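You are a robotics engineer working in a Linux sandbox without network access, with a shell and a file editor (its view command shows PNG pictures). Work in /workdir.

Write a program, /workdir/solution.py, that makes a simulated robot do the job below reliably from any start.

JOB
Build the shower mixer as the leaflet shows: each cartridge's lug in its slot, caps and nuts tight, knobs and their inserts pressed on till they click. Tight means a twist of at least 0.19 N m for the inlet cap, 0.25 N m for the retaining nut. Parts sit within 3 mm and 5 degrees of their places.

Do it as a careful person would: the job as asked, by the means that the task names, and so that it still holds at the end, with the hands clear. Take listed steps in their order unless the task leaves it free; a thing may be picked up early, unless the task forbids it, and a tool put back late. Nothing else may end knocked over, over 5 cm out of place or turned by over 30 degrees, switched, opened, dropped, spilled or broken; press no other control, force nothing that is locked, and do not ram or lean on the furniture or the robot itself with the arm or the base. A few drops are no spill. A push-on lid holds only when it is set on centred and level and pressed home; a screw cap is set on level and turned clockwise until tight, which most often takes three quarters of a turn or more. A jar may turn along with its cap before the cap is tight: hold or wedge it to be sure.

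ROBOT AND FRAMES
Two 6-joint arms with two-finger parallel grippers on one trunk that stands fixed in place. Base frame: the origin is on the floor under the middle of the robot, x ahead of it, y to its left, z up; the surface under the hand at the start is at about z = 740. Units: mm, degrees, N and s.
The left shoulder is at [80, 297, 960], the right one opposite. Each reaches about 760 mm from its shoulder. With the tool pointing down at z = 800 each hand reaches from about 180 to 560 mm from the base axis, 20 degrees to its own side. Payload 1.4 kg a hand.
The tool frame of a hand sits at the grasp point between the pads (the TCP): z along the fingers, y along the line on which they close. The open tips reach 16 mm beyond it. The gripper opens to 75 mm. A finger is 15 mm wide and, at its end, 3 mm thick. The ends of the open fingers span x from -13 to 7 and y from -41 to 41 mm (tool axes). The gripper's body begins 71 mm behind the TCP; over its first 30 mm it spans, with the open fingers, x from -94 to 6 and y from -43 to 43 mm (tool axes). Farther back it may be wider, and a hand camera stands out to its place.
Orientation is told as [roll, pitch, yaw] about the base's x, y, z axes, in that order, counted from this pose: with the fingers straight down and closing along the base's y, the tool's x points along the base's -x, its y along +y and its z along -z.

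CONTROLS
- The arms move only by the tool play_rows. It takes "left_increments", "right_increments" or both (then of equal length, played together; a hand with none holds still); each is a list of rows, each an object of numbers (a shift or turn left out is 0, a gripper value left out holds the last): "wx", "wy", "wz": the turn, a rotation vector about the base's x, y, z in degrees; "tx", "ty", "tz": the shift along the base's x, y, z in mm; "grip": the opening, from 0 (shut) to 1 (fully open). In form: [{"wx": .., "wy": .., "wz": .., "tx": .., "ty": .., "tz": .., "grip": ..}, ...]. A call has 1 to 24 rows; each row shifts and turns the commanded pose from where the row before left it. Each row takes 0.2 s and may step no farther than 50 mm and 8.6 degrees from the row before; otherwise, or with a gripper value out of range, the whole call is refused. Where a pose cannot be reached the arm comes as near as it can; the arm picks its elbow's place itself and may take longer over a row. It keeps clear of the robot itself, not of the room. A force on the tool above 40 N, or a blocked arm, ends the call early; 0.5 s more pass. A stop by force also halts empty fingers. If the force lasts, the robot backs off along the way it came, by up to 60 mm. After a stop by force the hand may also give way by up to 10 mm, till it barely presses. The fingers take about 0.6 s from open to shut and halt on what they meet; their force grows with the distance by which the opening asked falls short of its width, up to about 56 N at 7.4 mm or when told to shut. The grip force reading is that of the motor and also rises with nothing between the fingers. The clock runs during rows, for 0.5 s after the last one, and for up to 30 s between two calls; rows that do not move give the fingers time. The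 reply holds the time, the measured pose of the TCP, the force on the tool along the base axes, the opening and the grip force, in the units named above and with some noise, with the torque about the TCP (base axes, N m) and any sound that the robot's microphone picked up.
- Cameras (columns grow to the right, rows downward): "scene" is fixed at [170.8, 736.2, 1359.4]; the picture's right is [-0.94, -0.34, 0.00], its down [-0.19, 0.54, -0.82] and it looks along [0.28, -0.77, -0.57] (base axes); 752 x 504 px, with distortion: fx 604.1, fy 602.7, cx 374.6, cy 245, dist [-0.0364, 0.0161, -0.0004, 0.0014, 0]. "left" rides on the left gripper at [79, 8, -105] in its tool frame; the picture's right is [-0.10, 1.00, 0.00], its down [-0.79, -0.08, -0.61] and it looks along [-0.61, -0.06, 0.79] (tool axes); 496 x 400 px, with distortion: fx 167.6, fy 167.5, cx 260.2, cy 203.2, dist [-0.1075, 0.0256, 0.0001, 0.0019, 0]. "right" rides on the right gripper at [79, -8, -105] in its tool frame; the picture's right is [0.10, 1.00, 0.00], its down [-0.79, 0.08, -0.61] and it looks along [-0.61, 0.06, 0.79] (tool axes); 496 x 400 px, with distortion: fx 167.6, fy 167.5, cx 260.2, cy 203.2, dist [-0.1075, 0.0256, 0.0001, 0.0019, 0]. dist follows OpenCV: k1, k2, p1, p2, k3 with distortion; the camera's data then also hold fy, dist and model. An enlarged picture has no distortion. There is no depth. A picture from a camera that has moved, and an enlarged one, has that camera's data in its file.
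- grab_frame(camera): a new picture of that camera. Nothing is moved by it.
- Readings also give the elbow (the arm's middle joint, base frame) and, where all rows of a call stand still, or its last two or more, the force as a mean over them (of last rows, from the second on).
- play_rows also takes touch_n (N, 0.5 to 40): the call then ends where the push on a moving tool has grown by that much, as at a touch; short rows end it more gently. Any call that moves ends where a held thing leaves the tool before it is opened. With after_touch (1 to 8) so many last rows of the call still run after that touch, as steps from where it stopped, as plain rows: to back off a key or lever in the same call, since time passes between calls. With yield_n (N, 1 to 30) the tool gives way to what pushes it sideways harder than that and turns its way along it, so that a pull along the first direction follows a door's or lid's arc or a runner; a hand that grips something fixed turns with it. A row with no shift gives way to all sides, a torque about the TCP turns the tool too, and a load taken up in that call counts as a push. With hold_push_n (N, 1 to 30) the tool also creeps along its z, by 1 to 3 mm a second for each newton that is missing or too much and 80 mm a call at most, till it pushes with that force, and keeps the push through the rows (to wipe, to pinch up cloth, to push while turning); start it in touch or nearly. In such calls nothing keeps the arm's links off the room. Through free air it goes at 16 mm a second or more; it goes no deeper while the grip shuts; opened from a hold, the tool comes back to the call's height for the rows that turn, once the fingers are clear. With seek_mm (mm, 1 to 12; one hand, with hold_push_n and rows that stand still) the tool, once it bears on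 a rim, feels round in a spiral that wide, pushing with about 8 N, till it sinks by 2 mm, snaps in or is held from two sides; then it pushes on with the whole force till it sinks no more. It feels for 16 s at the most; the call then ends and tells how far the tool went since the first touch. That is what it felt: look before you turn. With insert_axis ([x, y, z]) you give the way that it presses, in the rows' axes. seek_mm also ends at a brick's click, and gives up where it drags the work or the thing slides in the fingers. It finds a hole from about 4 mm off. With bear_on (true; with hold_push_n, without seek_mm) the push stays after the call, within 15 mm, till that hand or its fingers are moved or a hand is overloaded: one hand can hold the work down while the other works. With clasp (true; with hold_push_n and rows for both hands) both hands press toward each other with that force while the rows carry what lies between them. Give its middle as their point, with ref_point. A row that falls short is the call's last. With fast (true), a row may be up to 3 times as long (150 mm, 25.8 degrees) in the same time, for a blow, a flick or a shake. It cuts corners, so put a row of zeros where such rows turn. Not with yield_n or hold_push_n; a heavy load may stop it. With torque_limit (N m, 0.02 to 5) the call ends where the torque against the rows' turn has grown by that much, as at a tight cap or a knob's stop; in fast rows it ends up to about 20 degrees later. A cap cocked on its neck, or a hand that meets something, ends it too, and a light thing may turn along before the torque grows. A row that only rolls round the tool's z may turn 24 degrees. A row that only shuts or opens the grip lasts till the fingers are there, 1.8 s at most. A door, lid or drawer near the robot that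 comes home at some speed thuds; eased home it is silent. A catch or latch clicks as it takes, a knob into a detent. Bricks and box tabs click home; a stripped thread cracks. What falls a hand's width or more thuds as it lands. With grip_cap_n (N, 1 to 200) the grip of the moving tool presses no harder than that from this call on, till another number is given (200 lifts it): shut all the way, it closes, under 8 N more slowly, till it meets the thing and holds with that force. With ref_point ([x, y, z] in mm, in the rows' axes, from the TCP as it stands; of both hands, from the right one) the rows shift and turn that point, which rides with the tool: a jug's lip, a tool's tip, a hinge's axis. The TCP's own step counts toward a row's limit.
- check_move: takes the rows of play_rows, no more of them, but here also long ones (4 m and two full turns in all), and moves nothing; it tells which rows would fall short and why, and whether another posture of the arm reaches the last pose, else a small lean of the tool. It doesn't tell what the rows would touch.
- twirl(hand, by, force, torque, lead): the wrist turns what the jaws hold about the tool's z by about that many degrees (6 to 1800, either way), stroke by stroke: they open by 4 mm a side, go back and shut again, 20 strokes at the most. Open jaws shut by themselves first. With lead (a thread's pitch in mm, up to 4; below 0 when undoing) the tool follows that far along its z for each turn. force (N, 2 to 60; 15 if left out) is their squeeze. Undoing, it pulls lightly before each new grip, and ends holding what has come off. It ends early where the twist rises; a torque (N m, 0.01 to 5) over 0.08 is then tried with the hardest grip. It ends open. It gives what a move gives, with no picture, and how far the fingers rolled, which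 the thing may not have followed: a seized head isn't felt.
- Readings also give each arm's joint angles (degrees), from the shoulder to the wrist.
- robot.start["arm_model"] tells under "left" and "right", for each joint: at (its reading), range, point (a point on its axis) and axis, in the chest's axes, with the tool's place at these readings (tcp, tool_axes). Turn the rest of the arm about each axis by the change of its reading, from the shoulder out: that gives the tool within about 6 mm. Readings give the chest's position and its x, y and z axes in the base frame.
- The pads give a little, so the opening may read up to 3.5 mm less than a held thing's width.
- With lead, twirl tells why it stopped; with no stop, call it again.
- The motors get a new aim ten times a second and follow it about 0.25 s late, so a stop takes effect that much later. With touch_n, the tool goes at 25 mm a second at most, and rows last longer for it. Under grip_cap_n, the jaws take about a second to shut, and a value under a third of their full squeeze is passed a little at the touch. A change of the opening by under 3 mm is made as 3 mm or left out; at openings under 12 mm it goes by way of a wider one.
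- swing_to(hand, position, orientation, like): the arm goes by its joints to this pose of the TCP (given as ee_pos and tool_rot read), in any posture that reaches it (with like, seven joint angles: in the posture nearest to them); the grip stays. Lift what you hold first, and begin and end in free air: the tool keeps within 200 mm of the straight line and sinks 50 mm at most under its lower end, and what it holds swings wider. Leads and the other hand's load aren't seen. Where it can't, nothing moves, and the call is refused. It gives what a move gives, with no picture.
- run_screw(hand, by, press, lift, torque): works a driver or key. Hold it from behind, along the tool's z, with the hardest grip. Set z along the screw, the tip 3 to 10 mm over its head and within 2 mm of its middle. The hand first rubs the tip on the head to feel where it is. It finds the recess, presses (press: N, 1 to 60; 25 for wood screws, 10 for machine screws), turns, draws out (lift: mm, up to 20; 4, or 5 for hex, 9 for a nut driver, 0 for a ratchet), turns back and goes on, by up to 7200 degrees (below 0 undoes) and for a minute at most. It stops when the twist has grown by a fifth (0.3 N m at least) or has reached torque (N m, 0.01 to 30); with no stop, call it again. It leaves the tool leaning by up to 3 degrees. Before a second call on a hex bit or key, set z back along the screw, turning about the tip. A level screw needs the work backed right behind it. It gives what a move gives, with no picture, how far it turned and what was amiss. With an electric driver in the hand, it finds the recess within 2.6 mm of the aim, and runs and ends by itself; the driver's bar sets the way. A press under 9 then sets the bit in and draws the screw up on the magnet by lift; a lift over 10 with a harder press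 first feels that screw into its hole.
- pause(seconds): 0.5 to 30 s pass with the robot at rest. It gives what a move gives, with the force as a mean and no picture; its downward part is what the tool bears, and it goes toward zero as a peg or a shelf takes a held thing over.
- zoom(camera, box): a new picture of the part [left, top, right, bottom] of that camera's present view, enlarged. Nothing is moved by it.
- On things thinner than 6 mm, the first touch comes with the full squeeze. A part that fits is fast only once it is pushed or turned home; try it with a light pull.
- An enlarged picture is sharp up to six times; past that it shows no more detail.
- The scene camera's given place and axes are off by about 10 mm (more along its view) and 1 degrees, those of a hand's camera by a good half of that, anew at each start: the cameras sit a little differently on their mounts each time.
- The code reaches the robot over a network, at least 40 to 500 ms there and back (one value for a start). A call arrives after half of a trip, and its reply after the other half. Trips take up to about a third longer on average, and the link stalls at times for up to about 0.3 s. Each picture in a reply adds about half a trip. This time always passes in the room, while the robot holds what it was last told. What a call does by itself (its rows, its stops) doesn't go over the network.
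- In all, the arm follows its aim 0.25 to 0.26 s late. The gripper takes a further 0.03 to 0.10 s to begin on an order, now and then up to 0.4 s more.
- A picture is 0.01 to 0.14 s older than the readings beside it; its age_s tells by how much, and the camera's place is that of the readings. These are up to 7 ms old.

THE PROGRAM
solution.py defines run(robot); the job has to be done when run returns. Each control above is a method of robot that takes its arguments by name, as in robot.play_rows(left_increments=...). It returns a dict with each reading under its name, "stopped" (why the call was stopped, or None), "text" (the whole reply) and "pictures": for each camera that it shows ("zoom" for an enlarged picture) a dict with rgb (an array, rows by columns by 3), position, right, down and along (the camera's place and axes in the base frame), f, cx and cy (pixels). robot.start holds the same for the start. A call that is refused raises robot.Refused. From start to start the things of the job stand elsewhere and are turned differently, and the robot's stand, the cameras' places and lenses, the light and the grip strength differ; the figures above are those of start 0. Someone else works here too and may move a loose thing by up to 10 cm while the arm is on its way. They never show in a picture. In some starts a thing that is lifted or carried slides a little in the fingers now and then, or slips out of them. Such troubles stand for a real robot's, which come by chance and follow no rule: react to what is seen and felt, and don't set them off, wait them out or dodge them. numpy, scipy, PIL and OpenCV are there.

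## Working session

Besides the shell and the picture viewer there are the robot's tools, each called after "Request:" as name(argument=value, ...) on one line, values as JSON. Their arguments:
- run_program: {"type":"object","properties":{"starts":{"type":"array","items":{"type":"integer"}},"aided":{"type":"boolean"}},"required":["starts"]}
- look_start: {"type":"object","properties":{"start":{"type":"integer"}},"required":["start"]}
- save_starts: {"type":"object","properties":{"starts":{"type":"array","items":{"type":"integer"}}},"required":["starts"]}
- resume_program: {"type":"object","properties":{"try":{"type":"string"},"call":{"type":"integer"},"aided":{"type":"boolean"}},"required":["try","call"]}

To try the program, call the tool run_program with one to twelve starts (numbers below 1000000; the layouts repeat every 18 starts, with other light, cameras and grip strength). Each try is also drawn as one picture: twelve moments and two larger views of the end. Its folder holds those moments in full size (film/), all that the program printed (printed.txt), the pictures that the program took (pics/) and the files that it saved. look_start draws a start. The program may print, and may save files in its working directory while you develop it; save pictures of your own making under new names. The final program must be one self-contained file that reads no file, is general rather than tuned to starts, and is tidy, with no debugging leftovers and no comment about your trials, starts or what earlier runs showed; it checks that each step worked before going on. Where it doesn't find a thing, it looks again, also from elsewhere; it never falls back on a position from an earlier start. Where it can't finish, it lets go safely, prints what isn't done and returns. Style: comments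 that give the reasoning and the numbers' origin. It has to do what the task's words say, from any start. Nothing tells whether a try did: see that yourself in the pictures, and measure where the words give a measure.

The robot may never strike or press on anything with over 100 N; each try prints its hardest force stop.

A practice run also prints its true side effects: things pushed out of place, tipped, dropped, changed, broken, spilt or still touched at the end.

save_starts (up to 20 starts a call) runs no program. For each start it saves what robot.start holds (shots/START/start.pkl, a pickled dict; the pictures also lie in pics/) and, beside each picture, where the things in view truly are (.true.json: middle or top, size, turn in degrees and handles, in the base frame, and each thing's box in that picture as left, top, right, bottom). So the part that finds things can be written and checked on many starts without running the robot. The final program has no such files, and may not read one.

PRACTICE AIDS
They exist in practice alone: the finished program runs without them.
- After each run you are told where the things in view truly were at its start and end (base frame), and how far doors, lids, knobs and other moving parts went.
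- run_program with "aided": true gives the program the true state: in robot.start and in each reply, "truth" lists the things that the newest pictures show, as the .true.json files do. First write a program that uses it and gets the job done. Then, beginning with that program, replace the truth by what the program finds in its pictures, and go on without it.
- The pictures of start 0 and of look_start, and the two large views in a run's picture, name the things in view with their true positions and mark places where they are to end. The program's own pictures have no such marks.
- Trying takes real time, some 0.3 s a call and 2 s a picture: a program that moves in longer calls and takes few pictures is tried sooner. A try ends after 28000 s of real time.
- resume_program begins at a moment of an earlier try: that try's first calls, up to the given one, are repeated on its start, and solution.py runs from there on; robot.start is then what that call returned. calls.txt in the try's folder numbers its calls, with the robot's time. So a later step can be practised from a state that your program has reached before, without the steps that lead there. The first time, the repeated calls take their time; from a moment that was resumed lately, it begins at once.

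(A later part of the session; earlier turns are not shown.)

```bash
cd /workdir && cat src/01_geometry.py src/02_vision.py
```

```text
import itertools
from collections import namedtuple
from contextlib import suppress

import cv2
import numpy as np
from scipy.spatial import ConvexHull
from scipy.spatial.transform import Rotation

# ---------------------------------------------------------------------------------------------
# Geometry. Lengths are in mm, angles in degrees.
# ---------------------------------------------------------------------------------------------

EX, EY, EZ = np.eye(3)
TOOL_DOWN = np.diag([-1.0, 1.0, -1.0])      # the tool's axes at roll = pitch = yaw = 0


def unit(v):
    return v / (np.linalg.norm(v, axis=-1, keepdims=True) + 1e-12)


def wrap(angle):
    return (angle + 180.0) % 360.0 - 180.0


def rot(vector):
    """The matrix of a rotation vector."""
    return cv2.Rodrigues(np.radians(np.asarray(vector, float)))[0]


def rot_vector(matrix):
    return Rotation.from_matrix(matrix).as_rotvec(degrees=True)


def rot_between(a, b):
    """The shortest rotation that takes the direction a to b."""
    axis = np.cross(a, b)
    return rot(unit(axis) * np.degrees(np.arctan2(np.linalg.norm(axis), a @ b)))


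def tool_axes(yaw, lean):
    """The tool heading toward `yaw`, its fingers `lean` ahead of straight down, closing level."""
    return rot(yaw * EZ) @ rot(-lean * EY) @ TOOL_DOWN


class Pose:
    """A rigid placement: a @ b chains two, and calling one maps points."""

    def __init__(self, p=(0, 0, 0), R=None):
        self.p = np.array(p, float)
        self.R = np.eye(3) if R is None else R

    def __matmul__(self, other):
        return Pose(self(other.p), self.R @ other.R)

    def __call__(self, points):
        return np.asarray(points, float) @ self.R.T + self.p

    def inverse(self):
        return Pose(-self.p @ self.R, self.R.T)

    def shifted(self, shift):
        return Pose(self.p + shift, self.R)

    def moved(self, twist, pivot=None):
        """Turned by twist[3:] about the pivot (its own origin if none), shifted by twist[:3]."""
        pivot = self.p if pivot is None else pivot
        turn = rot(twist[3:])
        return Pose(pivot + turn @ (self.p - pivot) + twist[:3], turn @ self.R)

    def twist_to(self, other):
        return np.r_[other.p - self.p, rot_vector(other.R @ self.R.T)]


def upright(p, yaw=0.0):
    return Pose(p, rot(yaw * EZ))


def yaw_of(pose):
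    """The heading of a part or of the tool: both have their y axis level and to their left."""
    return np.degrees(np.arctan2(-pose.R[0, 1], pose.R[1, 1]))


def tilt_of(pose):
    return np.degrees(np.arccos(np.clip(pose.R[2, 2], -1, 1)))


def corners_of(low, high):
    return np.array(list(itertools.product(*zip(low, high))), float)


# The arm, from robot.start["arm_model"]: the first axis stands at FOOT, the shoulder lies 20 mm
# out from it, then come upper arm, forearm, the link to the wrist's centre, and the hand, whose
# TCP lies 43 mm beside the last axis. The elbow reads 13.76 when it is straight.
FOOT = {"left": np.array([60.0, 300.0, 960.0]), "right": np.array([60.0, -300.0, 960.0])}
SHOULDER, UPPER_ARM, FOREARM, WRIST, HAND, HAND_OFFSET = 20.0, 264.0, 252.3, 73.9, 167.0, 43.0
ELBOW_STRAIGHT = 13.76


def arm_angles(side, pose):
    """The six joint angles that put the tool at a base-frame pose, or stretch it toward there."""
    x, z = pose.R[:, 0], pose.R[:, 2]
    centre = pose.p - HAND * z - HAND_OFFSET * x - FOOT[side]
    azimuth = np.arctan2(centre[1], centre[0])
    out = np.array([np.cos(azimuth), np.sin(azimuth), 0.0])
    pitch = np.arctan2(z @ out, -z[2])
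    r = centre @ out - WRIST * np.sin(pitch) - SHOULDER
    h = centre[2] + WRIST * np.cos(pitch)
    cos_bend = (r * r + h * h - UPPER_ARM ** 2 - FOREARM ** 2) / (2 * UPPER_ARM * FOREARM)
    bend = np.arccos(np.clip(cos_bend, -1, 1))
    upper = np.arctan2(r, h) - np.arctan2(FOREARM * np.sin(bend), UPPER_ARM + FOREARM * np.cos(bend))
    swing = np.arcsin(z[1] * out[0] - z[0] * out[1])
    ahead = np.cos(pitch) * out + np.sin(pitch) * EZ
    spin = np.arctan2(np.cross(ahead, x) @ z, -ahead @ x)
    angles = np.degrees([azimuth, upper, bend, np.pi - pitch - upper - bend, swing, spin])
    return angles + ELBOW_STRAIGHT * np.array([0, 0, 1, -1, 0, 0])


def arm_chain(side, q):
    """A point on each joint's axis, the axes, and the tool's pose, for the joint angles q."""
    heading = rot(q[0] * EZ)
    across = heading[:, 1]
    slope = q[1] + q[2] - ELBOW_STRAIGHT
    shoulder = FOOT[side] + SHOULDER * heading[:, 0]
    elbow = shoulder + UPPER_ARM * rot(q[1] * across)[:, 2]
    wrist = elbow + FOREARM * rot(slope * across)[:, 2]
    R = rot((slope + q[3] + ELBOW_STRAIGHT - 180) * across) @ heading @ TOOL_DOWN
    centre, fifth = wrist + WRIST * R[:, 2], -R[:, 0]
    R = rot(q[4] * fifth) @ R
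    sixth = -R[:, 2]
    R = rot(q[5] * sixth) @ R
    return (np.array([FOOT[side], shoulder, elbow, wrist, centre, centre]),
            np.array([EZ, across, across, across, fifth, sixth]),
            Pose(centre + HAND * R[:, 2] + HAND_OFFSET * R[:, 0], R))


# ---------------------------------------------------------------------------------------------
# Shapes, and laying their edges on a picture.
# ---------------------------------------------------------------------------------------------

class Shape:
    """Cylinders and convex blocks that hide things, and circles and lines that show as edges."""

    def __init__(self):
        self.cylinders = []     # (foot, axis, radius, height, whether its outline is an edge)
        self.blocks = []        # one row (outward normal, offset) for each face
        self.circles = []       # (centre, axis, radius)
        self.lines = []         # (from, to)

    def lathe(self, steps, marks=(), at=(0, 0, 0), axis=EZ, edges=True):
        """Adds a turned piece: steps are (radius, from, to), marks further circles (radius, at)."""
        at = np.array(at, float)
        self.cylinders += [(at + low * axis, axis, r, high - low, edges) for r, low, high in steps]
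        if edges:
            rims = {(r, z) for r, low, high in steps for z in (low, high)}
            self.circles += [(at + z * axis, axis, r) for r, z in sorted(rims) + list(marks)]
        return self

    def block(self, corners):
        self.blocks.append(np.unique(np.round(ConvexHull(corners).equations, 6), axis=0))
        return self

    def box(self, low, high, edges=True):
        corners = corners_of(low, high)
        if edges:
            self.lines += [(corners[i], corners[i | bit])
                           for i in range(8) for bit in (1, 2, 4) if not i & bit]
        return self.block(corners)

    def add(self, other, pose=Pose(), edges=True):
        R = pose.R
        self.cylinders += [(pose(c), R @ a, r, h, e and edges) for c, a, r, h, e in other.cylinders]
        for faces in other.blocks:
            normals = faces[:, :3] @ R.T
            self.blocks.append(np.c_[normals, faces[:, 3] - normals @ pose.p])
        if edges:
            self.circles += [(pose(c), R @ a, r) for c, a, r in other.circles]
            self.lines += [(pose(a), pose(b)) for a, b in other.lines]
        return self

    def _spans(self, start, step, grow):
        """For each solid, grown by `grow`: where the lines start + t * step enter and leave it."""
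        for foot, axis, radius, height, _ in self.cylinders:
            offset = start - foot
            z, dz = offset @ axis, step @ axis + 1e-9
            a = (step * step).sum(-1) - dz * dz + 1e-6
            b = (offset * step).sum(-1) - z * dz
            disc = b * b - a * ((offset * offset).sum(-1) - z * z - (radius + grow) ** 2)
            root = np.sqrt(np.maximum(disc, 0))
            t0, t1 = (-grow - z) / dz, (height + grow - z) / dz
            yield (np.maximum((-b - root) / a, np.minimum(t0, t1)),
                   np.minimum((-b + root) / a, np.maximum(t0, t1)))
        for faces in self.blocks:
            rate = step @ faces[:, :3].T + 1e-9
            t = (grow - faces[:, 3] - start @ faces[:, :3].T) / rate
            yield np.where(rate < 0, t, -np.inf).max(-1), np.where(rate > 0, t, np.inf).min(-1)

    def hides(self, points, eye, grow=-0.25):
        """Which points the shape hides from the eye. It shrinks a little to spare its own edges."""
        hidden = np.zeros(len(points), bool)
        for enter, leave in self._spans(points, eye - points, grow):
            hidden |= np.maximum(enter, 0) < np.minimum(leave, 1)
        return hidden

    def distance(self, points):
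        """How far each point lies outside the shape."""
        nearest = np.full(len(points), 1e3)
        for foot, axis, radius, height, _ in self.cylinders:
            offset = points - foot
            z = offset @ axis
            beside = np.sqrt(np.maximum((offset * offset).sum(1) - z * z, 0)) - radius
            beyond = np.maximum(-z, z - height)
            outside = np.hypot(np.maximum(beside, 0), np.maximum(beyond, 0))
            nearest = np.minimum(nearest, outside + np.minimum(np.maximum(beside, beyond), 0))
        for faces in self.blocks:
            nearest = np.minimum(nearest, (points @ faces[:, :3].T + faces[:, 3]).max(1))
        return nearest

    def edges(self, eye, gap):
        """Points about `gap` apart on the edges that the eye sees, and the edges' directions."""
        points, tangents, lines = [], [], list(self.lines)
        for foot, axis, radius, height, outlined in self.cylinders:
            if outlined:
                toward = eye - foot - ((eye - foot) @ axis) * axis
                cos = min(radius / np.linalg.norm(toward), 1.0)
                beside = np.sqrt(1 - cos * cos) * np.cross(axis, unit(toward))
                for sign in (1, -1):
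                    start = foot + radius * (cos * unit(toward) + sign * beside)
                    lines.append((start, start + height * axis))
        for centre, axis, radius in self.circles:
            count = max(16, int(2 * np.pi * radius / gap))
            angle = np.arange(count)[:, None] * 2 * np.pi / count
            u = unit(np.cross(axis, EY if abs(axis[1]) < 0.9 else EX))
            v = np.cross(axis, u)
            points.append(centre + radius * (np.cos(angle) * u + np.sin(angle) * v))
            tangents.append(np.cos(angle) * v - np.sin(angle) * u)
        for start, end in lines:
            count = max(1, int(np.linalg.norm(end - start) / gap))
            points.append(start + (np.arange(count)[:, None] + 0.5) / count * (end - start))
            tangents.append(np.tile(unit(end - start), (count, 1)))
        points, tangents = np.vstack(points), np.vstack(tangents)
        seen = ~self.hides(points, eye)
        return points[seen], tangents[seen]


class Picture:
    """An enlarged picture (so without distortion). The camera's axes: right, down, along.

    `fingers` is the gripper's shape in the camera's frame, `wood` the tints of the table's top.
    """

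    def __init__(self, data, camera, fingers=None, wood=(0, 0, 0)):
        self.rgb = np.asarray(data["rgb"], np.float32)
        self.f, self.centre = data["f"], np.array([data["cx"], data["cy"]])
        self.size = np.array(self.rgb.shape[1::-1])
        self.camera, self.fingers, self.wood = camera, fingers or Shape(), wood
        self._cache = {}

    def pixels(self, points):
        local = (np.asarray(points, float) - self.camera.p) @ self.camera.R
        return self.centre + self.f * local[..., :2] / np.maximum(local[..., 2:], 1.0)

    def rays(self, pixels):
        flat = (np.asarray(pixels, float) - self.centre) / self.f
        return unit(np.concatenate([flat, np.ones_like(flat[..., :1])], -1) @ self.camera.R.T)

    def shows(self, points, margin=3):
        uv, local = self.pixels(points), self.camera.inverse()(points)
        shown = (local[:, 2] > 20) & np.all((uv > margin) & (uv < self.size - 1 - margin), axis=1)
        shown[shown] = ~self.fingers.hides(local[shown], np.zeros(3), 1.0)
        return shown

    def detail(self, point):
        """Pixels to the millimetre there."""
        return self.f / np.linalg.norm(point - self.camera.p)

    def normals(self, points, tangents):
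        """Where edge points fall in the picture, and the directions across the edges there."""
        uv = self.pixels(points)
        along = unit(self.pixels(points + 0.1 * tangents) - uv)
        return uv, np.stack([-along[..., 1], along[..., 0]], -1)

    @staticmethod
    def sample(image, uv):
        grid = np.asarray(uv, np.float32).reshape(-1, uv.shape[-2], 2)
        values = cv2.remap(image, grid, None, cv2.INTER_LINEAR, borderMode=cv2.BORDER_REPLICATE)
        return values.reshape(uv.shape[:-1] + image.shape[2:])

    def tints(self):
        """The logs of red over green, of green over blue and of green, at each pixel."""
        if "tints" not in self._cache:
            logs = np.log(cv2.GaussianBlur(self.rgb, (0, 0), 0.8) + 10)
            self._cache["tints"] = np.dstack([-np.diff(logs, axis=2), logs[..., 1]])
        return self._cache["tints"]

    def tints_at(self, points):
        """Taken over those of the table's wood, so that the camera's colour cast drops out."""
        return self.sample(self.tints(), self.pixels(points)) - self.wood

    def gradients(self, blur):
        """Colour gradients. Taking the root evens out the grain between light and dark."""
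        if blur not in self._cache:
            smooth = cv2.GaussianBlur(np.sqrt(self.rgb + 8), (0, 0), blur)
            self._cache[blur] = [cv2.Sobel(smooth, -1, *d, scale=1 / 8) for d in ((1, 0), (0, 1))]
        return self._cache[blur]

    def nearest_edges(self, uv, normals, spread):
        """How far along each normal the likeliest edge lies, and how sure that is (0 to 1)."""
        step = max(0.5, spread / 3)
        offsets = np.arange(-9, 10) * step
        along = np.stack([-normals[:, 1], normals[:, 0]], 1)[:, None]
        across = normals[:, None]
        at = uv[:, None] + offsets[:, None] * across
        gx, gy = (sum(self.sample(g, at + k * along) for k in (-1.5, 0, 1.5)) / 3
                  for g in self.gradients(0.8 if spread < 2.5 else 1.5))
        power = np.maximum(np.linalg.norm(gx * across[..., :1] + gy * across[..., 1:], axis=2)
                           - np.linalg.norm(gx * along[..., :1] + gy * along[..., 1:], axis=2), 0)
        before, here, after = power[:, :-2], power[:, 1:-1], power[:, 2:]
        where = offsets[1:-1] + step * np.clip(
            0.5 * (before - after) / np.minimum(before - 2 * here + after, -1e-6), -0.5, 0.5)
        clear = here ** 2 / (here ** 2 + GRAIN ** 2) * np.sqrt(np.minimum(here / (6 * GRAIN), 1))
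        weight = clear * ((here >= before) & (here > after)) * np.exp(-0.5 * (where / spread) ** 2)
        total = weight.sum(1)
        return (weight * where).sum(1) / (total + 1e-9), total / (total + 0.25)

    def edge_maps(self):
        """For eight directions: how clearly an edge runs across that direction at each pixel."""
        if "maps" not in self._cache:
            gx, gy = self.gradients(1.0)
            maps = []
            for angle in np.arange(8) * np.pi / 8:
                c, s = float(np.cos(angle)), float(np.sin(angle))
                power = np.maximum(np.linalg.norm(gx * c + gy * s, axis=2)
                                   - 1.5 * np.linalg.norm(gy * c - gx * s, axis=2), 0)
                maps.append(cv2.GaussianBlur(power / (power + GRAIN), (0, 0), 1.2))
            self._cache["maps"] = np.array(maps)
        return self._cache["maps"]

    def place_scores(self, points, tangents, shifts):
        """How well the edge points lie on edges when all are moved by each of the shifts."""
        bins = self._bins(self.normals(points, tangents)[1])
        local = ((points - self.camera.p) @ self.camera.R)[:, None] + shifts @ self.camera.R
        uv = np.rint(self.centre + self.f * local[..., :2] / local[..., 2:]).astype(int)
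        uv = np.clip(uv, 0, self.size - 1)
        return self.edge_maps()[bins[:, None], uv[..., 1], uv[..., 0]].mean(0)

    @staticmethod
    def _bins(normals):
        return np.round(np.arctan2(normals[:, 1], normals[:, 0]) * 8 / np.pi).astype(int) % 8

    def shift_scores(self, uv, normals, reach):
        """How well the edge points lie on edges when all are shifted by up to `reach` pixels."""
        maps = np.pad(self.edge_maps(), ((0, 0), (reach, reach), (reach, reach)))
        scores = np.zeros((2 * reach + 1, 2 * reach + 1), np.float32)
        for b, (x, y) in zip(self._bins(normals), np.round(uv).astype(int)):
            scores += maps[b, y:y + 2 * reach + 1, x:x + 2 * reach + 1]
        return scores / len(uv)


GRAIN = 0.12    # the gradient that the cameras' grain and the wood's figure reach on their own


class Fit:
    """Lays a shape's edges on pictures, starting from a pose with a known covariance.

    The covariance is that of a twist about `pivot`. `cover` is a shape, in the pictures' frame,
    behind which edges are ignored. Gives pose, twist, information (the inverse covariance that
    the pictures alone yield), count (of edge points) and support (the share found on an edge).
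    """

    def __init__(self, pictures, shape, pose, covariance, pivot, cover=None):
        self.pictures, self.shape, self.start = pictures, shape, pose
        self.pivot, self.cover = pivot, cover or Shape()
        self.covariance, self.prior = covariance, np.linalg.inv(covariance)
        self.twist, self.information = np.zeros(6), np.zeros((6, 6))
        self.support, self.count = 0.0, 0

    @property
    def pose(self):
        return self.start.moved(self.twist, self.pivot)

    def _edges(self, picture, gap):
        """The shape's visible edge points, `gap` pixels apart, in its own frame."""
        pose, eye = self.pose, picture.camera.p
        points, tangents = self.shape.edges(pose.inverse()(eye), gap / picture.detail(pose.p))
        keep = picture.shows(pose(points))
        keep[keep] = ~self.cover.hides(pose(points[keep]), eye, 1.0)
        return points[keep], tangents[keep]

    def _slopes(self, picture, points):
        """How the points' pixels change with the twist."""
        arm = points - self.pivot - self.twist[:3]
        moves = [np.tile(e, (len(points), 1)) for e in np.eye(3)]
        moves += [np.radians(np.cross(e, arm)) for e in np.eye(3)]
        uv = picture.pixels(points)
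        return np.stack([(picture.pixels(points + 0.01 * m) - uv) / 0.01 for m in moves], -1)

    def search(self, tries=1):
        """Slides the edges over the first picture, for an error too large for refine.

        With several tries it also varies what a slide cannot mend, such as distance and roll.
        """
        picture = self.pictures[0]
        points, tangents = self._edges(picture, 5)
        if len(points) < 10:
            return self
        slopes = self._slopes(picture, self.pose(points))
        slide = slopes.mean(0)
        spread = slide @ self.covariance @ slide.T
        gain = self.covariance @ slide.T @ np.linalg.inv(spread)
        reach = int(np.clip(3 * np.sqrt(np.linalg.eigvalsh(spread)[-1]), 4, 120))
        shifts = np.stack(np.meshgrid(*[np.arange(-reach, reach + 1)] * 2), -1)
        unlikely = np.einsum("...i,ij,...j", shifts, np.linalg.inv(spread), shifts)
        values, vectors = np.linalg.eigh(self.covariance - gain @ slide @ self.covariance)
        root = vectors * np.sqrt(np.maximum(values, 0))
        modes = root @ np.linalg.svd((slopes - slide).reshape(-1, 6) @ root, False)[2][:2].T
        steps = np.linspace(-2, 2, tries) if tries > 1 else [0]
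        best = -np.inf
        for amounts in itertools.product(steps, steps):
            twist = modes @ amounts
            pose = self.start.moved(twist, self.pivot)
            seen = picture.shows(pose(points))
            if seen.sum() < 10:
                continue
            scores = picture.shift_scores(
                *picture.normals(pose(points[seen]), tangents[seen] @ pose.R.T), reach)
            # The penalty only breaks ties: three standard deviations cost about a twentieth.
            scores = scores * seen.mean() - 0.005 * (unlikely + np.dot(amounts, amounts))
            if scores.max() > best:
                best = scores.max()
                self.twist = twist + gain @ shifts.reshape(-1, 2)[scores.argmax()]
        return self

    def refine(self, spreads=(4, 2.5, 1.6, 1.1)):
        """Pulls each edge point to the nearest edge, within a shrinking spread of pixels."""
        for spread in spreads:
            edges = [self._edges(picture, 3) for picture in self.pictures]
            self.count = sum(len(points) for points, _ in edges)
            if self.count < 10:
                self.support = 0.0
                return self
            for _ in range(4):
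                rows, misses, weights, pose = [], [], [], self.pose
                for picture, (points, tangents) in zip(self.pictures, edges):
                    if len(points):
                        uv, normals = picture.normals(pose(points), tangents @ pose.R.T)
                        miss, weight = picture.nearest_edges(uv, normals, spread)
                        slopes = self._slopes(picture, pose(points))
                        rows.append(np.einsum("ni,nij->nj", normals, slopes))
                        misses.append(miss)
                        weights.append(weight)
                rows, miss, weight = map(np.concatenate, (rows, misses, weights))
                # Neighbouring points share their errors (chamfers, highlights), so together
                # they count as no more than 60 measurements of 0.7 pixels each.
                trust = weight * min(1.0, 60 / (weight.sum() + 1e-9)) / 0.7 ** 2
                self.information = rows.T @ (rows * trust[:, None])
                self.twist = self.twist + np.linalg.solve(
                    self.information + self.prior,
                    rows.T @ (trust * miss) - self.prior @ self.twist)
            self.support = weight.mean()
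        return self


def spread_of(shift, turn):
    """The covariance of a twist with these standard deviations along and about x, y and z."""
    return np.diag(np.r_[np.broadcast_to(shift, 3), np.broadcast_to(turn, 3)].astype(float) ** 2)
```

```bash
cd /workdir && cat src/07_skills.py
```

```text
# ---------------------------------------------------------------------------------------------
# Handling the parts.
# ---------------------------------------------------------------------------------------------

class Moved(Trouble):
    """A loose part is not where it was."""


class Step:
    """A part's place on the mixer, as heights of its foot on the axis at y.

    At `rim` it first meets its place, at `caught` it has surely gone in, at `seat` it is home.
    `host` is the kind of part that it goes on, where that can stand a little off the axis.
    """

    def __init__(self, kind, y, rim, caught, seat, host=None, twist=None):
        self.kind, self.y, self.rim, self.caught, self.seat = kind, y, rim, caught, seat
        self.host, self.twist = host, twist

    def at(self, z):
        return np.array([0.0, self.y, z])


STEM_TOP = 106.3
# The leaflet's steps in its order. The heights follow from the parts' measures.
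STEPS = [Step(VALVE, y, INLET_TOP, 53, 26) for y in (INLET_Y, -INLET_Y)]
STEPS += [Step(FILTER, y, INLET_TOP, 53, 41) for y in (INLET_Y, -INLET_Y)]
STEPS += [Step(CAP, y, INLET_TOP, 54, 49.3, twist=0.19) for y in (INLET_Y, -INLET_Y)]
STEPS += [Step(THERMOSTAT, SEAT_Y, SEAT_TOP, 61, 26.3), Step(DIVERTER, -SEAT_Y, SEAT_TOP, 61, 38)]
STEPS += [Step(NUT, y, SEAT_TOP, 62, 57.4, twist=0.25) for y in (SEAT_Y, -SEAT_Y)]
STEPS += [Step(RING, SEAT_Y, STEM_TOP, 103, 70.3, THERMOSTAT)]
STEPS += [Step(SLEEVE, y, 70.1, 67, 48.5) for y in (SEAT_Y, -SEAT_Y)]
STEPS += [Step(PLATE, 0, 90.2, 87.5, 74.3, SLEEVE),
          Step(HEAT_KNOB, SEAT_Y, STEM_TOP, 105, 91, THERMOSTAT),
          Step(FLOW_KNOB, -SEAT_Y, STEM_TOP, 105, 91, DIVERTER),
          Step(RED_INSERT, SEAT_Y, 122.6, 121, 116, HEAT_KNOB),
          Step(BLUE_INSERT, -SEAT_Y, 117, 115.4, 110.4, FLOW_KNOB)]

# How far aside of where its place seems a part is aimed on each try.
AIMS = (0, 0, 0.8, -0.8, 1.6, -1.6)
ROUGHLY = (2, 2, 2.5)
SHORT, PRESS = 2.5, 5
SWEEP = [(out, 0, 0) for out in np.linspace(1.5, 9, 6)]
SWEEP += [(9 - 1.5 * k, 2.5 * np.sin(k * np.pi / 2), 0.8 * k) for k in range(1, 9)]
SWEEP += [(out, 0, 6.4) for out in (-1, 1, 3, 5)]
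WIGGLE = [(r * np.cos(k * np.pi / 2), r * np.sin(k * np.pi / 2), 0)
          for k, r in enumerate(np.linspace(3, 0, 10))]
HOVER = 6           # the gap at which a part is lined up with its place
PUSHES = (16, 22, 28, 33, 37)   # push fits take up to 25 N, the joints' friction up to 12 more
PITCH = 1.6         # of both threads: they sink 4.7 mm in three turns


class Fitter(Bench):

    # Taking hold and letting go.

    def zero_in(self, hand, part, doubt):
        """A close look at a loose part, which also tells the hand its height over the table.

        Where something hides the part from here, the hand goes by the things around it.
        """
        cover = self.cover_for(part)
        if part.kind is not PLATE and share_shown(hand.view_from(hand.tool), part, cover) < 0.6:
            around = part.pose.p + corners_of((-90, -70, 0), (20, 70, 60))
            picture = hand.look(around)
            fit = hand.sight(picture, cover, Pose(), around.mean(0), spread_of(0.7, 0.2))
            log(' see around', fit.support, fit.count, fit.twist)  #D
            snap(picture, [(cover, fit.pose)], 'around')  #D
            if fit.support > SURE:
                hand.learn(fit)
            return True
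        picture = hand.look(part.box(4 * doubt) if part.kind is not PLATE else
                            part.pose(corners_of((-40, -75, 0), (40, 75, 9))))
        fit = hand.sight(picture, part.kind.shape, part.pose, part.pose.p,
                         spread_of((doubt, doubt, 0.1), (0.1, 0.1, doubt / 2)), 3, cover)
        log(' see', part.kind.name, fit.support, fit.twist)  #D
        snap(picture, [(part.kind.shape, fit.pose)], 'see %.2f' % fit.support)  #D
        if fit.support < SURE:
            return False
        part.pose = on_foot(hand.learn(fit))
        return True

    def pick(self, move):
        """Takes a loose part from the table, looking again at each stage of the way."""
        hand, part, kind = move.hand, move.part, move.part.kind
        turn = move.first - (yaw_of(part.pose) if kind is PLATE else 0)

        def grasp(gap=0.0):
            yaw = turn + (yaw_of(part.pose) if kind is PLATE else 0)
            return grasp_pose(part.pose.p + gap * EZ, kind.hold, yaw, move.lean)

        hand.open(kind.opening)
        view = self.vantage(hand, part, move.first)
        self.travel(hand, view)
        if not self.review(hand, part.pose.p):
            raise Moved()
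        self.travel(hand, hand.within_reach(grasp(kind.height - kind.hold + 25)))
        found = self.zero_in(hand, part, 5)
        if found:
            hand.go(grasp(10))
            found = self.zero_in(hand, part, 2)
        if found:
            hand.steer(grasp(5), ROUGHLY)
            hand.steer(grasp())
            log(' down', grasp().twist_to(hand.tool), hand.force)  #D
            standing = upright(part.pose.p, yaw_of(grasp()))
            found = hand.shut(kind)
            log(' shut', hand.width, hand.reply[hand.side + '_gripper_force'])  #D
        self.loose.remove(part)
        if not found:
            hand.open(kind.opening)
            self.travel(hand, view)
            self.review(hand, part.pose.p)
            raise Moved()
        hand.load, hand.held = part, hand.tool.inverse() @ standing
        hand.held.p[1] = 0      # the fingers centre it
        self.rise(hand, 35)
        self.check_hold(hand)

    def check_hold(self, hand, picture=None):
        """Measures anew how the part sits in the fingers, since it may have slid."""
        kind, tool = hand.load.kind, hand.tool
        if not -5 < hand.width - kind.width < 3:
            raise Trouble(f"the {kind.name} has slipped out of the fingers")
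        part = Part(kind, hand.load_pose)
        picture = picture or hand.look(part.box(8))
        tool = hand.tool
        turn = np.kron(np.eye(2), tool.R)
        fits = [Fit([picture], kind.shape, tool @ hand.held, turn @ spread @ turn.T,
                    part.pose(kind.hold * EZ), self.mixer()).search(tries).refine()
                for spread, tries in ((spread_of((1, 0.5, 1), 0.05), 1),
                                      (spread_of((4, 0.6, 4), (2, 8, 2)), 5))]
        fit = fits[int(fits[1].support > fits[0].support + 0.04)]
        log(' hold', fits[0].support, fits[1].support, turn.T @ fit.twist, hand.width)  #D
        if fit is fits[1]: snap(picture, [(kind.shape, fit.pose)], 'SLID')  #D
        if fit.support > SURE - 0.1:
            hand.held = tool.inverse() @ fit.pose

    def let_go(self, hand, kind, top):
        """Opens, and rises till the fingertips are over the height `top`."""
        hand.open(kind.opening)
        hand.load = None
        self.rise(hand, max(0, top + 28 - hand.tool.p[2]))

    def put_down(self, hand, spot, yaw):
        part = hand.load
        self.travel(hand, hand.carrying(spot + 20 * EZ, yaw))
        self.check_hold(hand)
        hand.steer(hand.carrying(spot + 6 * EZ, yaw), ROUGHLY)
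        hand.slide(hand.carrying(spot - 2 * EZ, yaw), step=2.5, rest=1)
        part.pose = on_foot(hand.load_pose)
        self.let_go(hand, part.kind, part.kind.height)
        self.loose.append(part)

    def shift(self, move, spot):
        log('SHIFT', move.part.kind.name, move.hand.side, move.lean, move.first, move.last, move.strain, spot)  #D
        self.pick(move)
        self.put_down(move.hand, spot, move.last)

    def fetch(self, step):
        """Gets a part for this step into a hand that can put it on. Gives the move.

        Where no one hand reaches both ends, or only awkwardly, the part is set down between the
        arms first. Where another part stands in the way of the hand, that is moved.
        """
        goal = Pose(step.at(step.rim))
        for _ in range(8):
            parts = [part for part in self.loose if part.kind is step.kind]
            if not parts:
                self.look_for(step.kind)
                continue
            # Of two alike, the one further to that side is taken.
            part = max(parts, key=lambda part: part.pose.p[1] * np.sign(step.y))
            move = self.plan_move(part, goal)
            strain, first_move, spot = self.plan_shift(part, goal) if move.strain > 8 else (np.inf,) * 3
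            try:
                if strain + 4 < move.strain:
                    self.shift(first_move, spot)
                elif move.strain < np.inf:
                    log('PICK', part.kind.name, part.pose.p, move.hand.side, move.lean, move.first, move.last, move.strain)  #D
                    self.pick(move)
                    return move
                else:
                    self.clear_way(part)
            except Moved:
                log('MOVED')  #D
                continue
        raise Trouble(f"the {step.kind.name} could not be picked up")

    def clear_way(self, part):
        for other in sorted(self.loose, key=lambda other: np.linalg.norm(other.pose.p - part.pose.p)):
            if other is not part and self.plan_move(part, part.pose, [other]).strain < np.inf:
                strain, move, spot = self.plan_shift(other)
                if strain < np.inf:
                    return self.shift(move, spot)
        raise Trouble(f"no hand can get at the {part.kind.name}")

    def clear_behind(self):
        """Brings forward what stands behind the body, before the growing mixer walls it in."""
        for part in list(self.loose):
            x, y, _ = part.pose.p
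            if x > 40 and abs(y) < 175 and part.kind is not THERMOSTAT:
                strain, move, spot = self.plan_shift(part)
                if strain < np.inf:
                    self.shift(move, spot)

    def take_hold(self, hand, part, yaw, lean):
        """Grips a part that is on the mixer."""
        kind = part.kind
        hand.open(kind.opening)
        hand.held = grasp_pose(np.zeros(3), kind.hold, 0, lean).inverse()
        self.travel(hand, hand.carrying(part.pose.p + 18 * EZ, yaw))
        self.fix(hand, self.surroundings(part.pose.p, kind), shape_of([part], edges=False))
        hand.steer(hand.carrying(part.pose.p + 6 * EZ, yaw), ROUGHLY)
        hand.steer(hand.carrying(part.pose.p, yaw))
        if not hand.shut(kind):
            raise Trouble(f"the {kind.name} is not between the fingers")

    # Setting a part on its place.

    @staticmethod
    def surroundings(foot, kind):
        """What a picture has to hold: the part, and enough of the mixer to place the camera."""
        half, middle = (115, 0) if kind is PLATE else (48, foot[1] - 12 * np.sign(foot[1]))
        return corners_of((-30, middle - half, max(foot[2] - 55, 15)),
                          (25, middle + half, foot[2] + min(kind.height, 40)))

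    def look_at_place(self, hand):
        """One picture tells both where the mixer is and how the part sits in the fingers."""
        part = Part(hand.load.kind, hand.load_pose)
        picture = self.fix(hand, self.surroundings(part.pose.p, part.kind), shape_of([part], edges=False))
        self.check_hold(hand, picture)
        snap(picture, [(self.mixer(), Pose()), (part.kind.shape, hand.load_pose)], 'place')  #D
        return picture

    def line_up(self, hand, foot, yaw):
        """Holds the part just over a point, where the shoulder's arc will lower it onto it."""
        for look in range(4):
            arc = hand.rates(hand.held.p)[1]
            before = hand.load_pose.p
            hand.steer(hand.carrying(foot + HOVER * arc / arc[2], yaw), (1.2, 0.35, 2), hand.held.p, arc)
            # After more than a small correction, the joints' play may hide a new error.
            if look and np.linalg.norm(hand.load_pose.p - before) < 1:
                break
            self.look_at_place(hand)
            log(' hover', hand.load_pose.p - foot - arc / arc[2] * (hand.load_pose.p - foot)[2], hand.load_pose.p[2] - foot[2], tilt_of(hand.load_pose))  #D

    def centre_of(self, hand, step, picture):
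        """The point on the table under the place's true middle. Stems lean and sleeves float."""
        hosts = [part for part in self.fitted if part.kind is step.host]
        cover = shape_of([Part(step.kind, hand.load_pose)] + [p for p in self.fitted if p not in hosts])
        for host in hosts:
            fit = Fit([picture], host.kind.shape, host.pose, spread_of((0.6, 0.6, 0.3), (0.8, 0.8, 0.1)),
                      host.pose.p, cover).search().refine()
            log(' host', fit.support, fit.twist, fit.pose(host.kind.height * EZ))  #D
            if fit.support > SURE:
                host.pose = fit.pose
        tops = [host.pose(host.kind.height * EZ) for host in hosts] or [step.at(0)]
        return np.mean(tops, axis=0) * (1, 1, 0)

    def set_on(self, hand, step, yaw):
        """Gets the part started in its place. Gives the point under its axis.

        A picture tells the part's direction from the camera far better than its distance. So the
        part is set down short of its place and dragged over it. Where it has not dropped in, it
        ends well beyond, which a picture does tell.
        """
        entry = STEM_TOP if step.kind in (NUT, SLEEVE, PLATE) else step.rim
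        self.travel(hand, hand.carrying(step.at(entry + 26), yaw))
        centre = self.centre_of(hand, step, self.look_at_place(hand))
        if step.kind is NUT:        # its hole clears the stem by under 4 mm
            self.line_up(hand, centre + entry * EZ, yaw)
            hand.slide(hand.carrying(centre + (step.rim + HOVER + 5) * EZ, yaw))
        inward = hand.inward(centre)
        for aside in AIMS:
            self.line_up(hand, centre + SHORT * inward + aside * np.cross(inward, EZ) + step.rim * EZ, yaw)
            hand.sweep(hand.held.p, hand.load_pose.p[2] - step.rim + PRESS, SWEEP)
            frame = np.c_[-inward, np.cross(inward, EZ), EZ]  #D
            log(' swept', (hand.load_pose.p - centre) @ frame, hand.lag, truth(step))  #D
            part = Part(step.kind, hand.load_pose)
            eye = self.fix(hand, self.surroundings(part.pose.p, step.kind), shape_of([part], edges=False)).camera.p
            beyond = unit(np.cross(hand.load_pose.p - eye, np.cross(inward, EZ)))
            miss = hand.load_pose.p - centre - step.caught * EZ
            log(' SET', step.kind.name, aside, miss @ frame, 'beyond', miss @ beyond, hand.force, tilt_of(hand.load_pose), truth(step))  #D
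            if miss @ beyond < 4.5:
                hand.sweep(hand.held.p, PRESS, WIGGLE)
                miss = hand.load_pose.p - centre - step.caught * EZ
                log(' WIG', miss @ frame, 'beyond', miss @ beyond, hand.force, tilt_of(hand.load_pose), peek(hand, step))  #D
                if miss @ beyond < 1.5:
                    return centre
            self.rise(hand, HOVER + 6)
        raise Trouble(f"the {step.kind.name} would not go into its place")

    def drop_in(self, hand, kind):
        """Lets a part fall down its bore. While it binds there, it is turned a little further."""
        foot = hand.load_pose.p + EZ
        way = 1 if wrap(hand.heading(foot) - yaw_of(hand.tool)) > 0 else -1
        for turn in (2, 8, 8, 8, 8, 8, 8):
            self.swing(hand, foot, yaw_of(hand.tool) + way * turn, step=2, rest=1)
            hand.open(kind.width + 4)
            if not hand.shut(kind):
                log(' dropped', hand.width)  #D
                break
            log(' binds', hand.width)  #D

    def lower(self, hand, step, centre):
        """Takes a loosely fitting part as far down as the fingers can go with it."""
        hand.slide(hand.carrying(centre + (step.seat + 1) * EZ, yaw_of(hand.tool)), rest=1)
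        log(' lowered', hand.load_pose.p, hand.force)  #D

    def press(self, hand, step, centre, depth, forces=PUSHES):
        """Pushes ever harder till the part clicks or is down to a depth. Tells whether it clicked."""
        yaw = yaw_of(hand.tool)
        for force in forces:
            z = hand.load_pose.p[2]
            heights = np.linspace(z, min(z, depth), max(4, int((z - depth) / 3)))
            hand.push([hand.carrying(centre + height * EZ, yaw) for height in heights], force, centre)
            heard = [line for line in hand.reply["text"].lower().splitlines() if "heard" in line]
            log(' push', force, hand.load_pose.p - centre, hand.force, heard, hand.width, truth(step))  #D
            if any("snap" in line or "click" in line for line in heard):
                return True
            if step.host is None and hand.load_pose.p[2] < depth + 1.5:
                break
        return False

    # Turning.

    def swing(self, hand, foot, yaw, step=5.0, **options):
        """Turns the hand about the upright through a foot. Gives why it stopped."""
        start = yaw_of(hand.tool)
        yaws = np.linspace(start, yaw, int(abs(yaw - start) / step) + 2)
        return hand.follow([hand.carrying(foot, yaw) for yaw in yaws], **options)

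    def regrip(self, hand, kind, foot, yaw):
        hand.open(kind.opening)
        self.swing(hand, foot, yaw, step=7.5)
        if not hand.shut(kind):
            raise Trouble(f"the {kind.name} is not between the fingers")

    def tighten(self, step, part):
        """Screws a cap or nut down stroke by stroke. Tells whether it is tight.

        A stop a little over the twist asked for tells that the thread has bottomed. It counts
        only when a new grip, with twice that twist, hardly turns it further.
        """
        hand, lean, first, last = self.plan_turning(part)
        log('TURN', hand.side, lean, first, last)  #D
        part.pose = Pose(step.at(part.pose.p[2]))
        self.take_hold(hand, part, first, lean)
        z, turned, bottomed, tight = part.pose.p[2], 0.0, False, False
        while not tight and turned < 1800:
            before = yaw_of(hand.tool)
            stopped = self.swing(hand, step.at(z - 1), last, step=3 if bottomed else 4.5, rest=2,
                                 torque_limit=step.twist * (2.1 if bottomed else 1.25))
            stroke = before - yaw_of(hand.tool)
            log('  stroke', stroke, turned + stroke, hand.load_pose.p, hand.torque, stopped and stopped[:30])  #D
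            tight = bottomed and bool(stopped) and stroke < 30
            turned, bottomed = turned + max(stroke, 20), bool(stopped)
            z = max(step.seat, z - PITCH * stroke / 360)
            if not tight:
                self.regrip(hand, step.kind, step.at(z), first - 20 * bottomed)
        self.let_go(hand, step.kind, z + step.kind.height if step.kind is CAP else STEM_TOP)
        return tight

    def find_lug(self, hand, step):
        """The direction in which a cartridge's orange lug points, or None if it is hidden."""
        part = Part(step.kind, Pose(step.at(hand.load_pose.p[2])))
        picture = self.fix(hand, self.surroundings(part.pose.p + 15 * EZ, step.kind),
                           shape_of([part], edges=False))
        pose = Fit([picture], step.kind.shape, part.pose, spread_of((0.5, 0.5, 2), (1, 1, 0.1)),
                   step.at(SEAT_TOP), self.mixer()).search().refine().pose
        top = LUG_TOP[step.kind]
        marks = np.array([(x, y, top + z) for x, z in ((14.4, 0), (15.7, -1.5), (15.7, -4.5))
                          for y in (-2, -1, 0, 1, 2)])
        angles = np.arange(-180, 180)
        points = np.vstack([upright((0, 0, 0), angle)(marks) for angle in angles])
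        seen = ~step.kind.shape.hides(points, pose.inverse()(picture.camera.p))
        tints = picture.tints_at(pose(points))
        orange = np.clip((tints[:, 0] - 0.27) / 0.15, 0, 1) * (tints[:, 1] > 0.15)
        scores = (orange * (seen & picture.shows(pose(points)))).reshape(len(angles), -1).sum(1)
        snap(picture, [(step.kind.shape, pose)], 'lug')  #D
        stash(picture, hand, 'lug', step=STEPS.index(step), truth=truth(step))  #D
        log(' lug', angles[scores.argmax()], scores.max(), pose.p, truth(step))  #D
        if scores.max() < 2:
            return None
        weights = np.maximum(scores - scores.max() / 2, 0)
        return np.degrees(np.angle(weights @ np.exp(1j * np.radians(angles))))

    def seat_cartridge(self, step, part):
        """Turns a cartridge in its bore till the lug is over the slot, then pushes it home."""
        hand, lean, first, last = self.plan_turning(part)
        log('TURN', hand.side, lean, first, last)  #D
        part.pose = Pose(step.at(part.pose.p[2]))
        self.take_hold(hand, part, (first + last) / 2, lean)
        misses = iter((0, 3, -3, 6, -6))
        aim = SLOT + next(misses)
        for _ in range(16):
            lug, foot, yaw = self.find_lug(hand, step), step.at(hand.load_pose.p[2]), yaw_of(hand.tool)
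            turn = 90 if lug is None else wrap(aim - lug)
            if abs(turn) < 2:
                self.press(hand, step, step.at(0), step.seat, PUSHES[1:4])
                miss = next(misses, None)
                if hand.load_pose.p[2] < step.seat + 3 or miss is None:
                    break
                aim = SLOT + miss
                continue
            if not last <= yaw + turn <= first:
                # Gripped anew so that the stroke ends where the arm pushes best: in the middle.
                yaw = np.clip((first + last) / 2 - turn, last, first)
                self.regrip(hand, step.kind, foot, yaw)
            self.swing(hand, foot, np.clip(yaw + turn, last, first), step=4, rest=1)
        self.let_go(hand, step.kind, STEM_TOP + 10)


SLOT = 180          # the slots face the robot; 8 mm wide for a 5 mm lug, they allow 5 degrees
LUG_TOP = {THERMOSTAT: 37.0, DIVERTER: 25.5}
LUG_HEIGHT = 7.5
```

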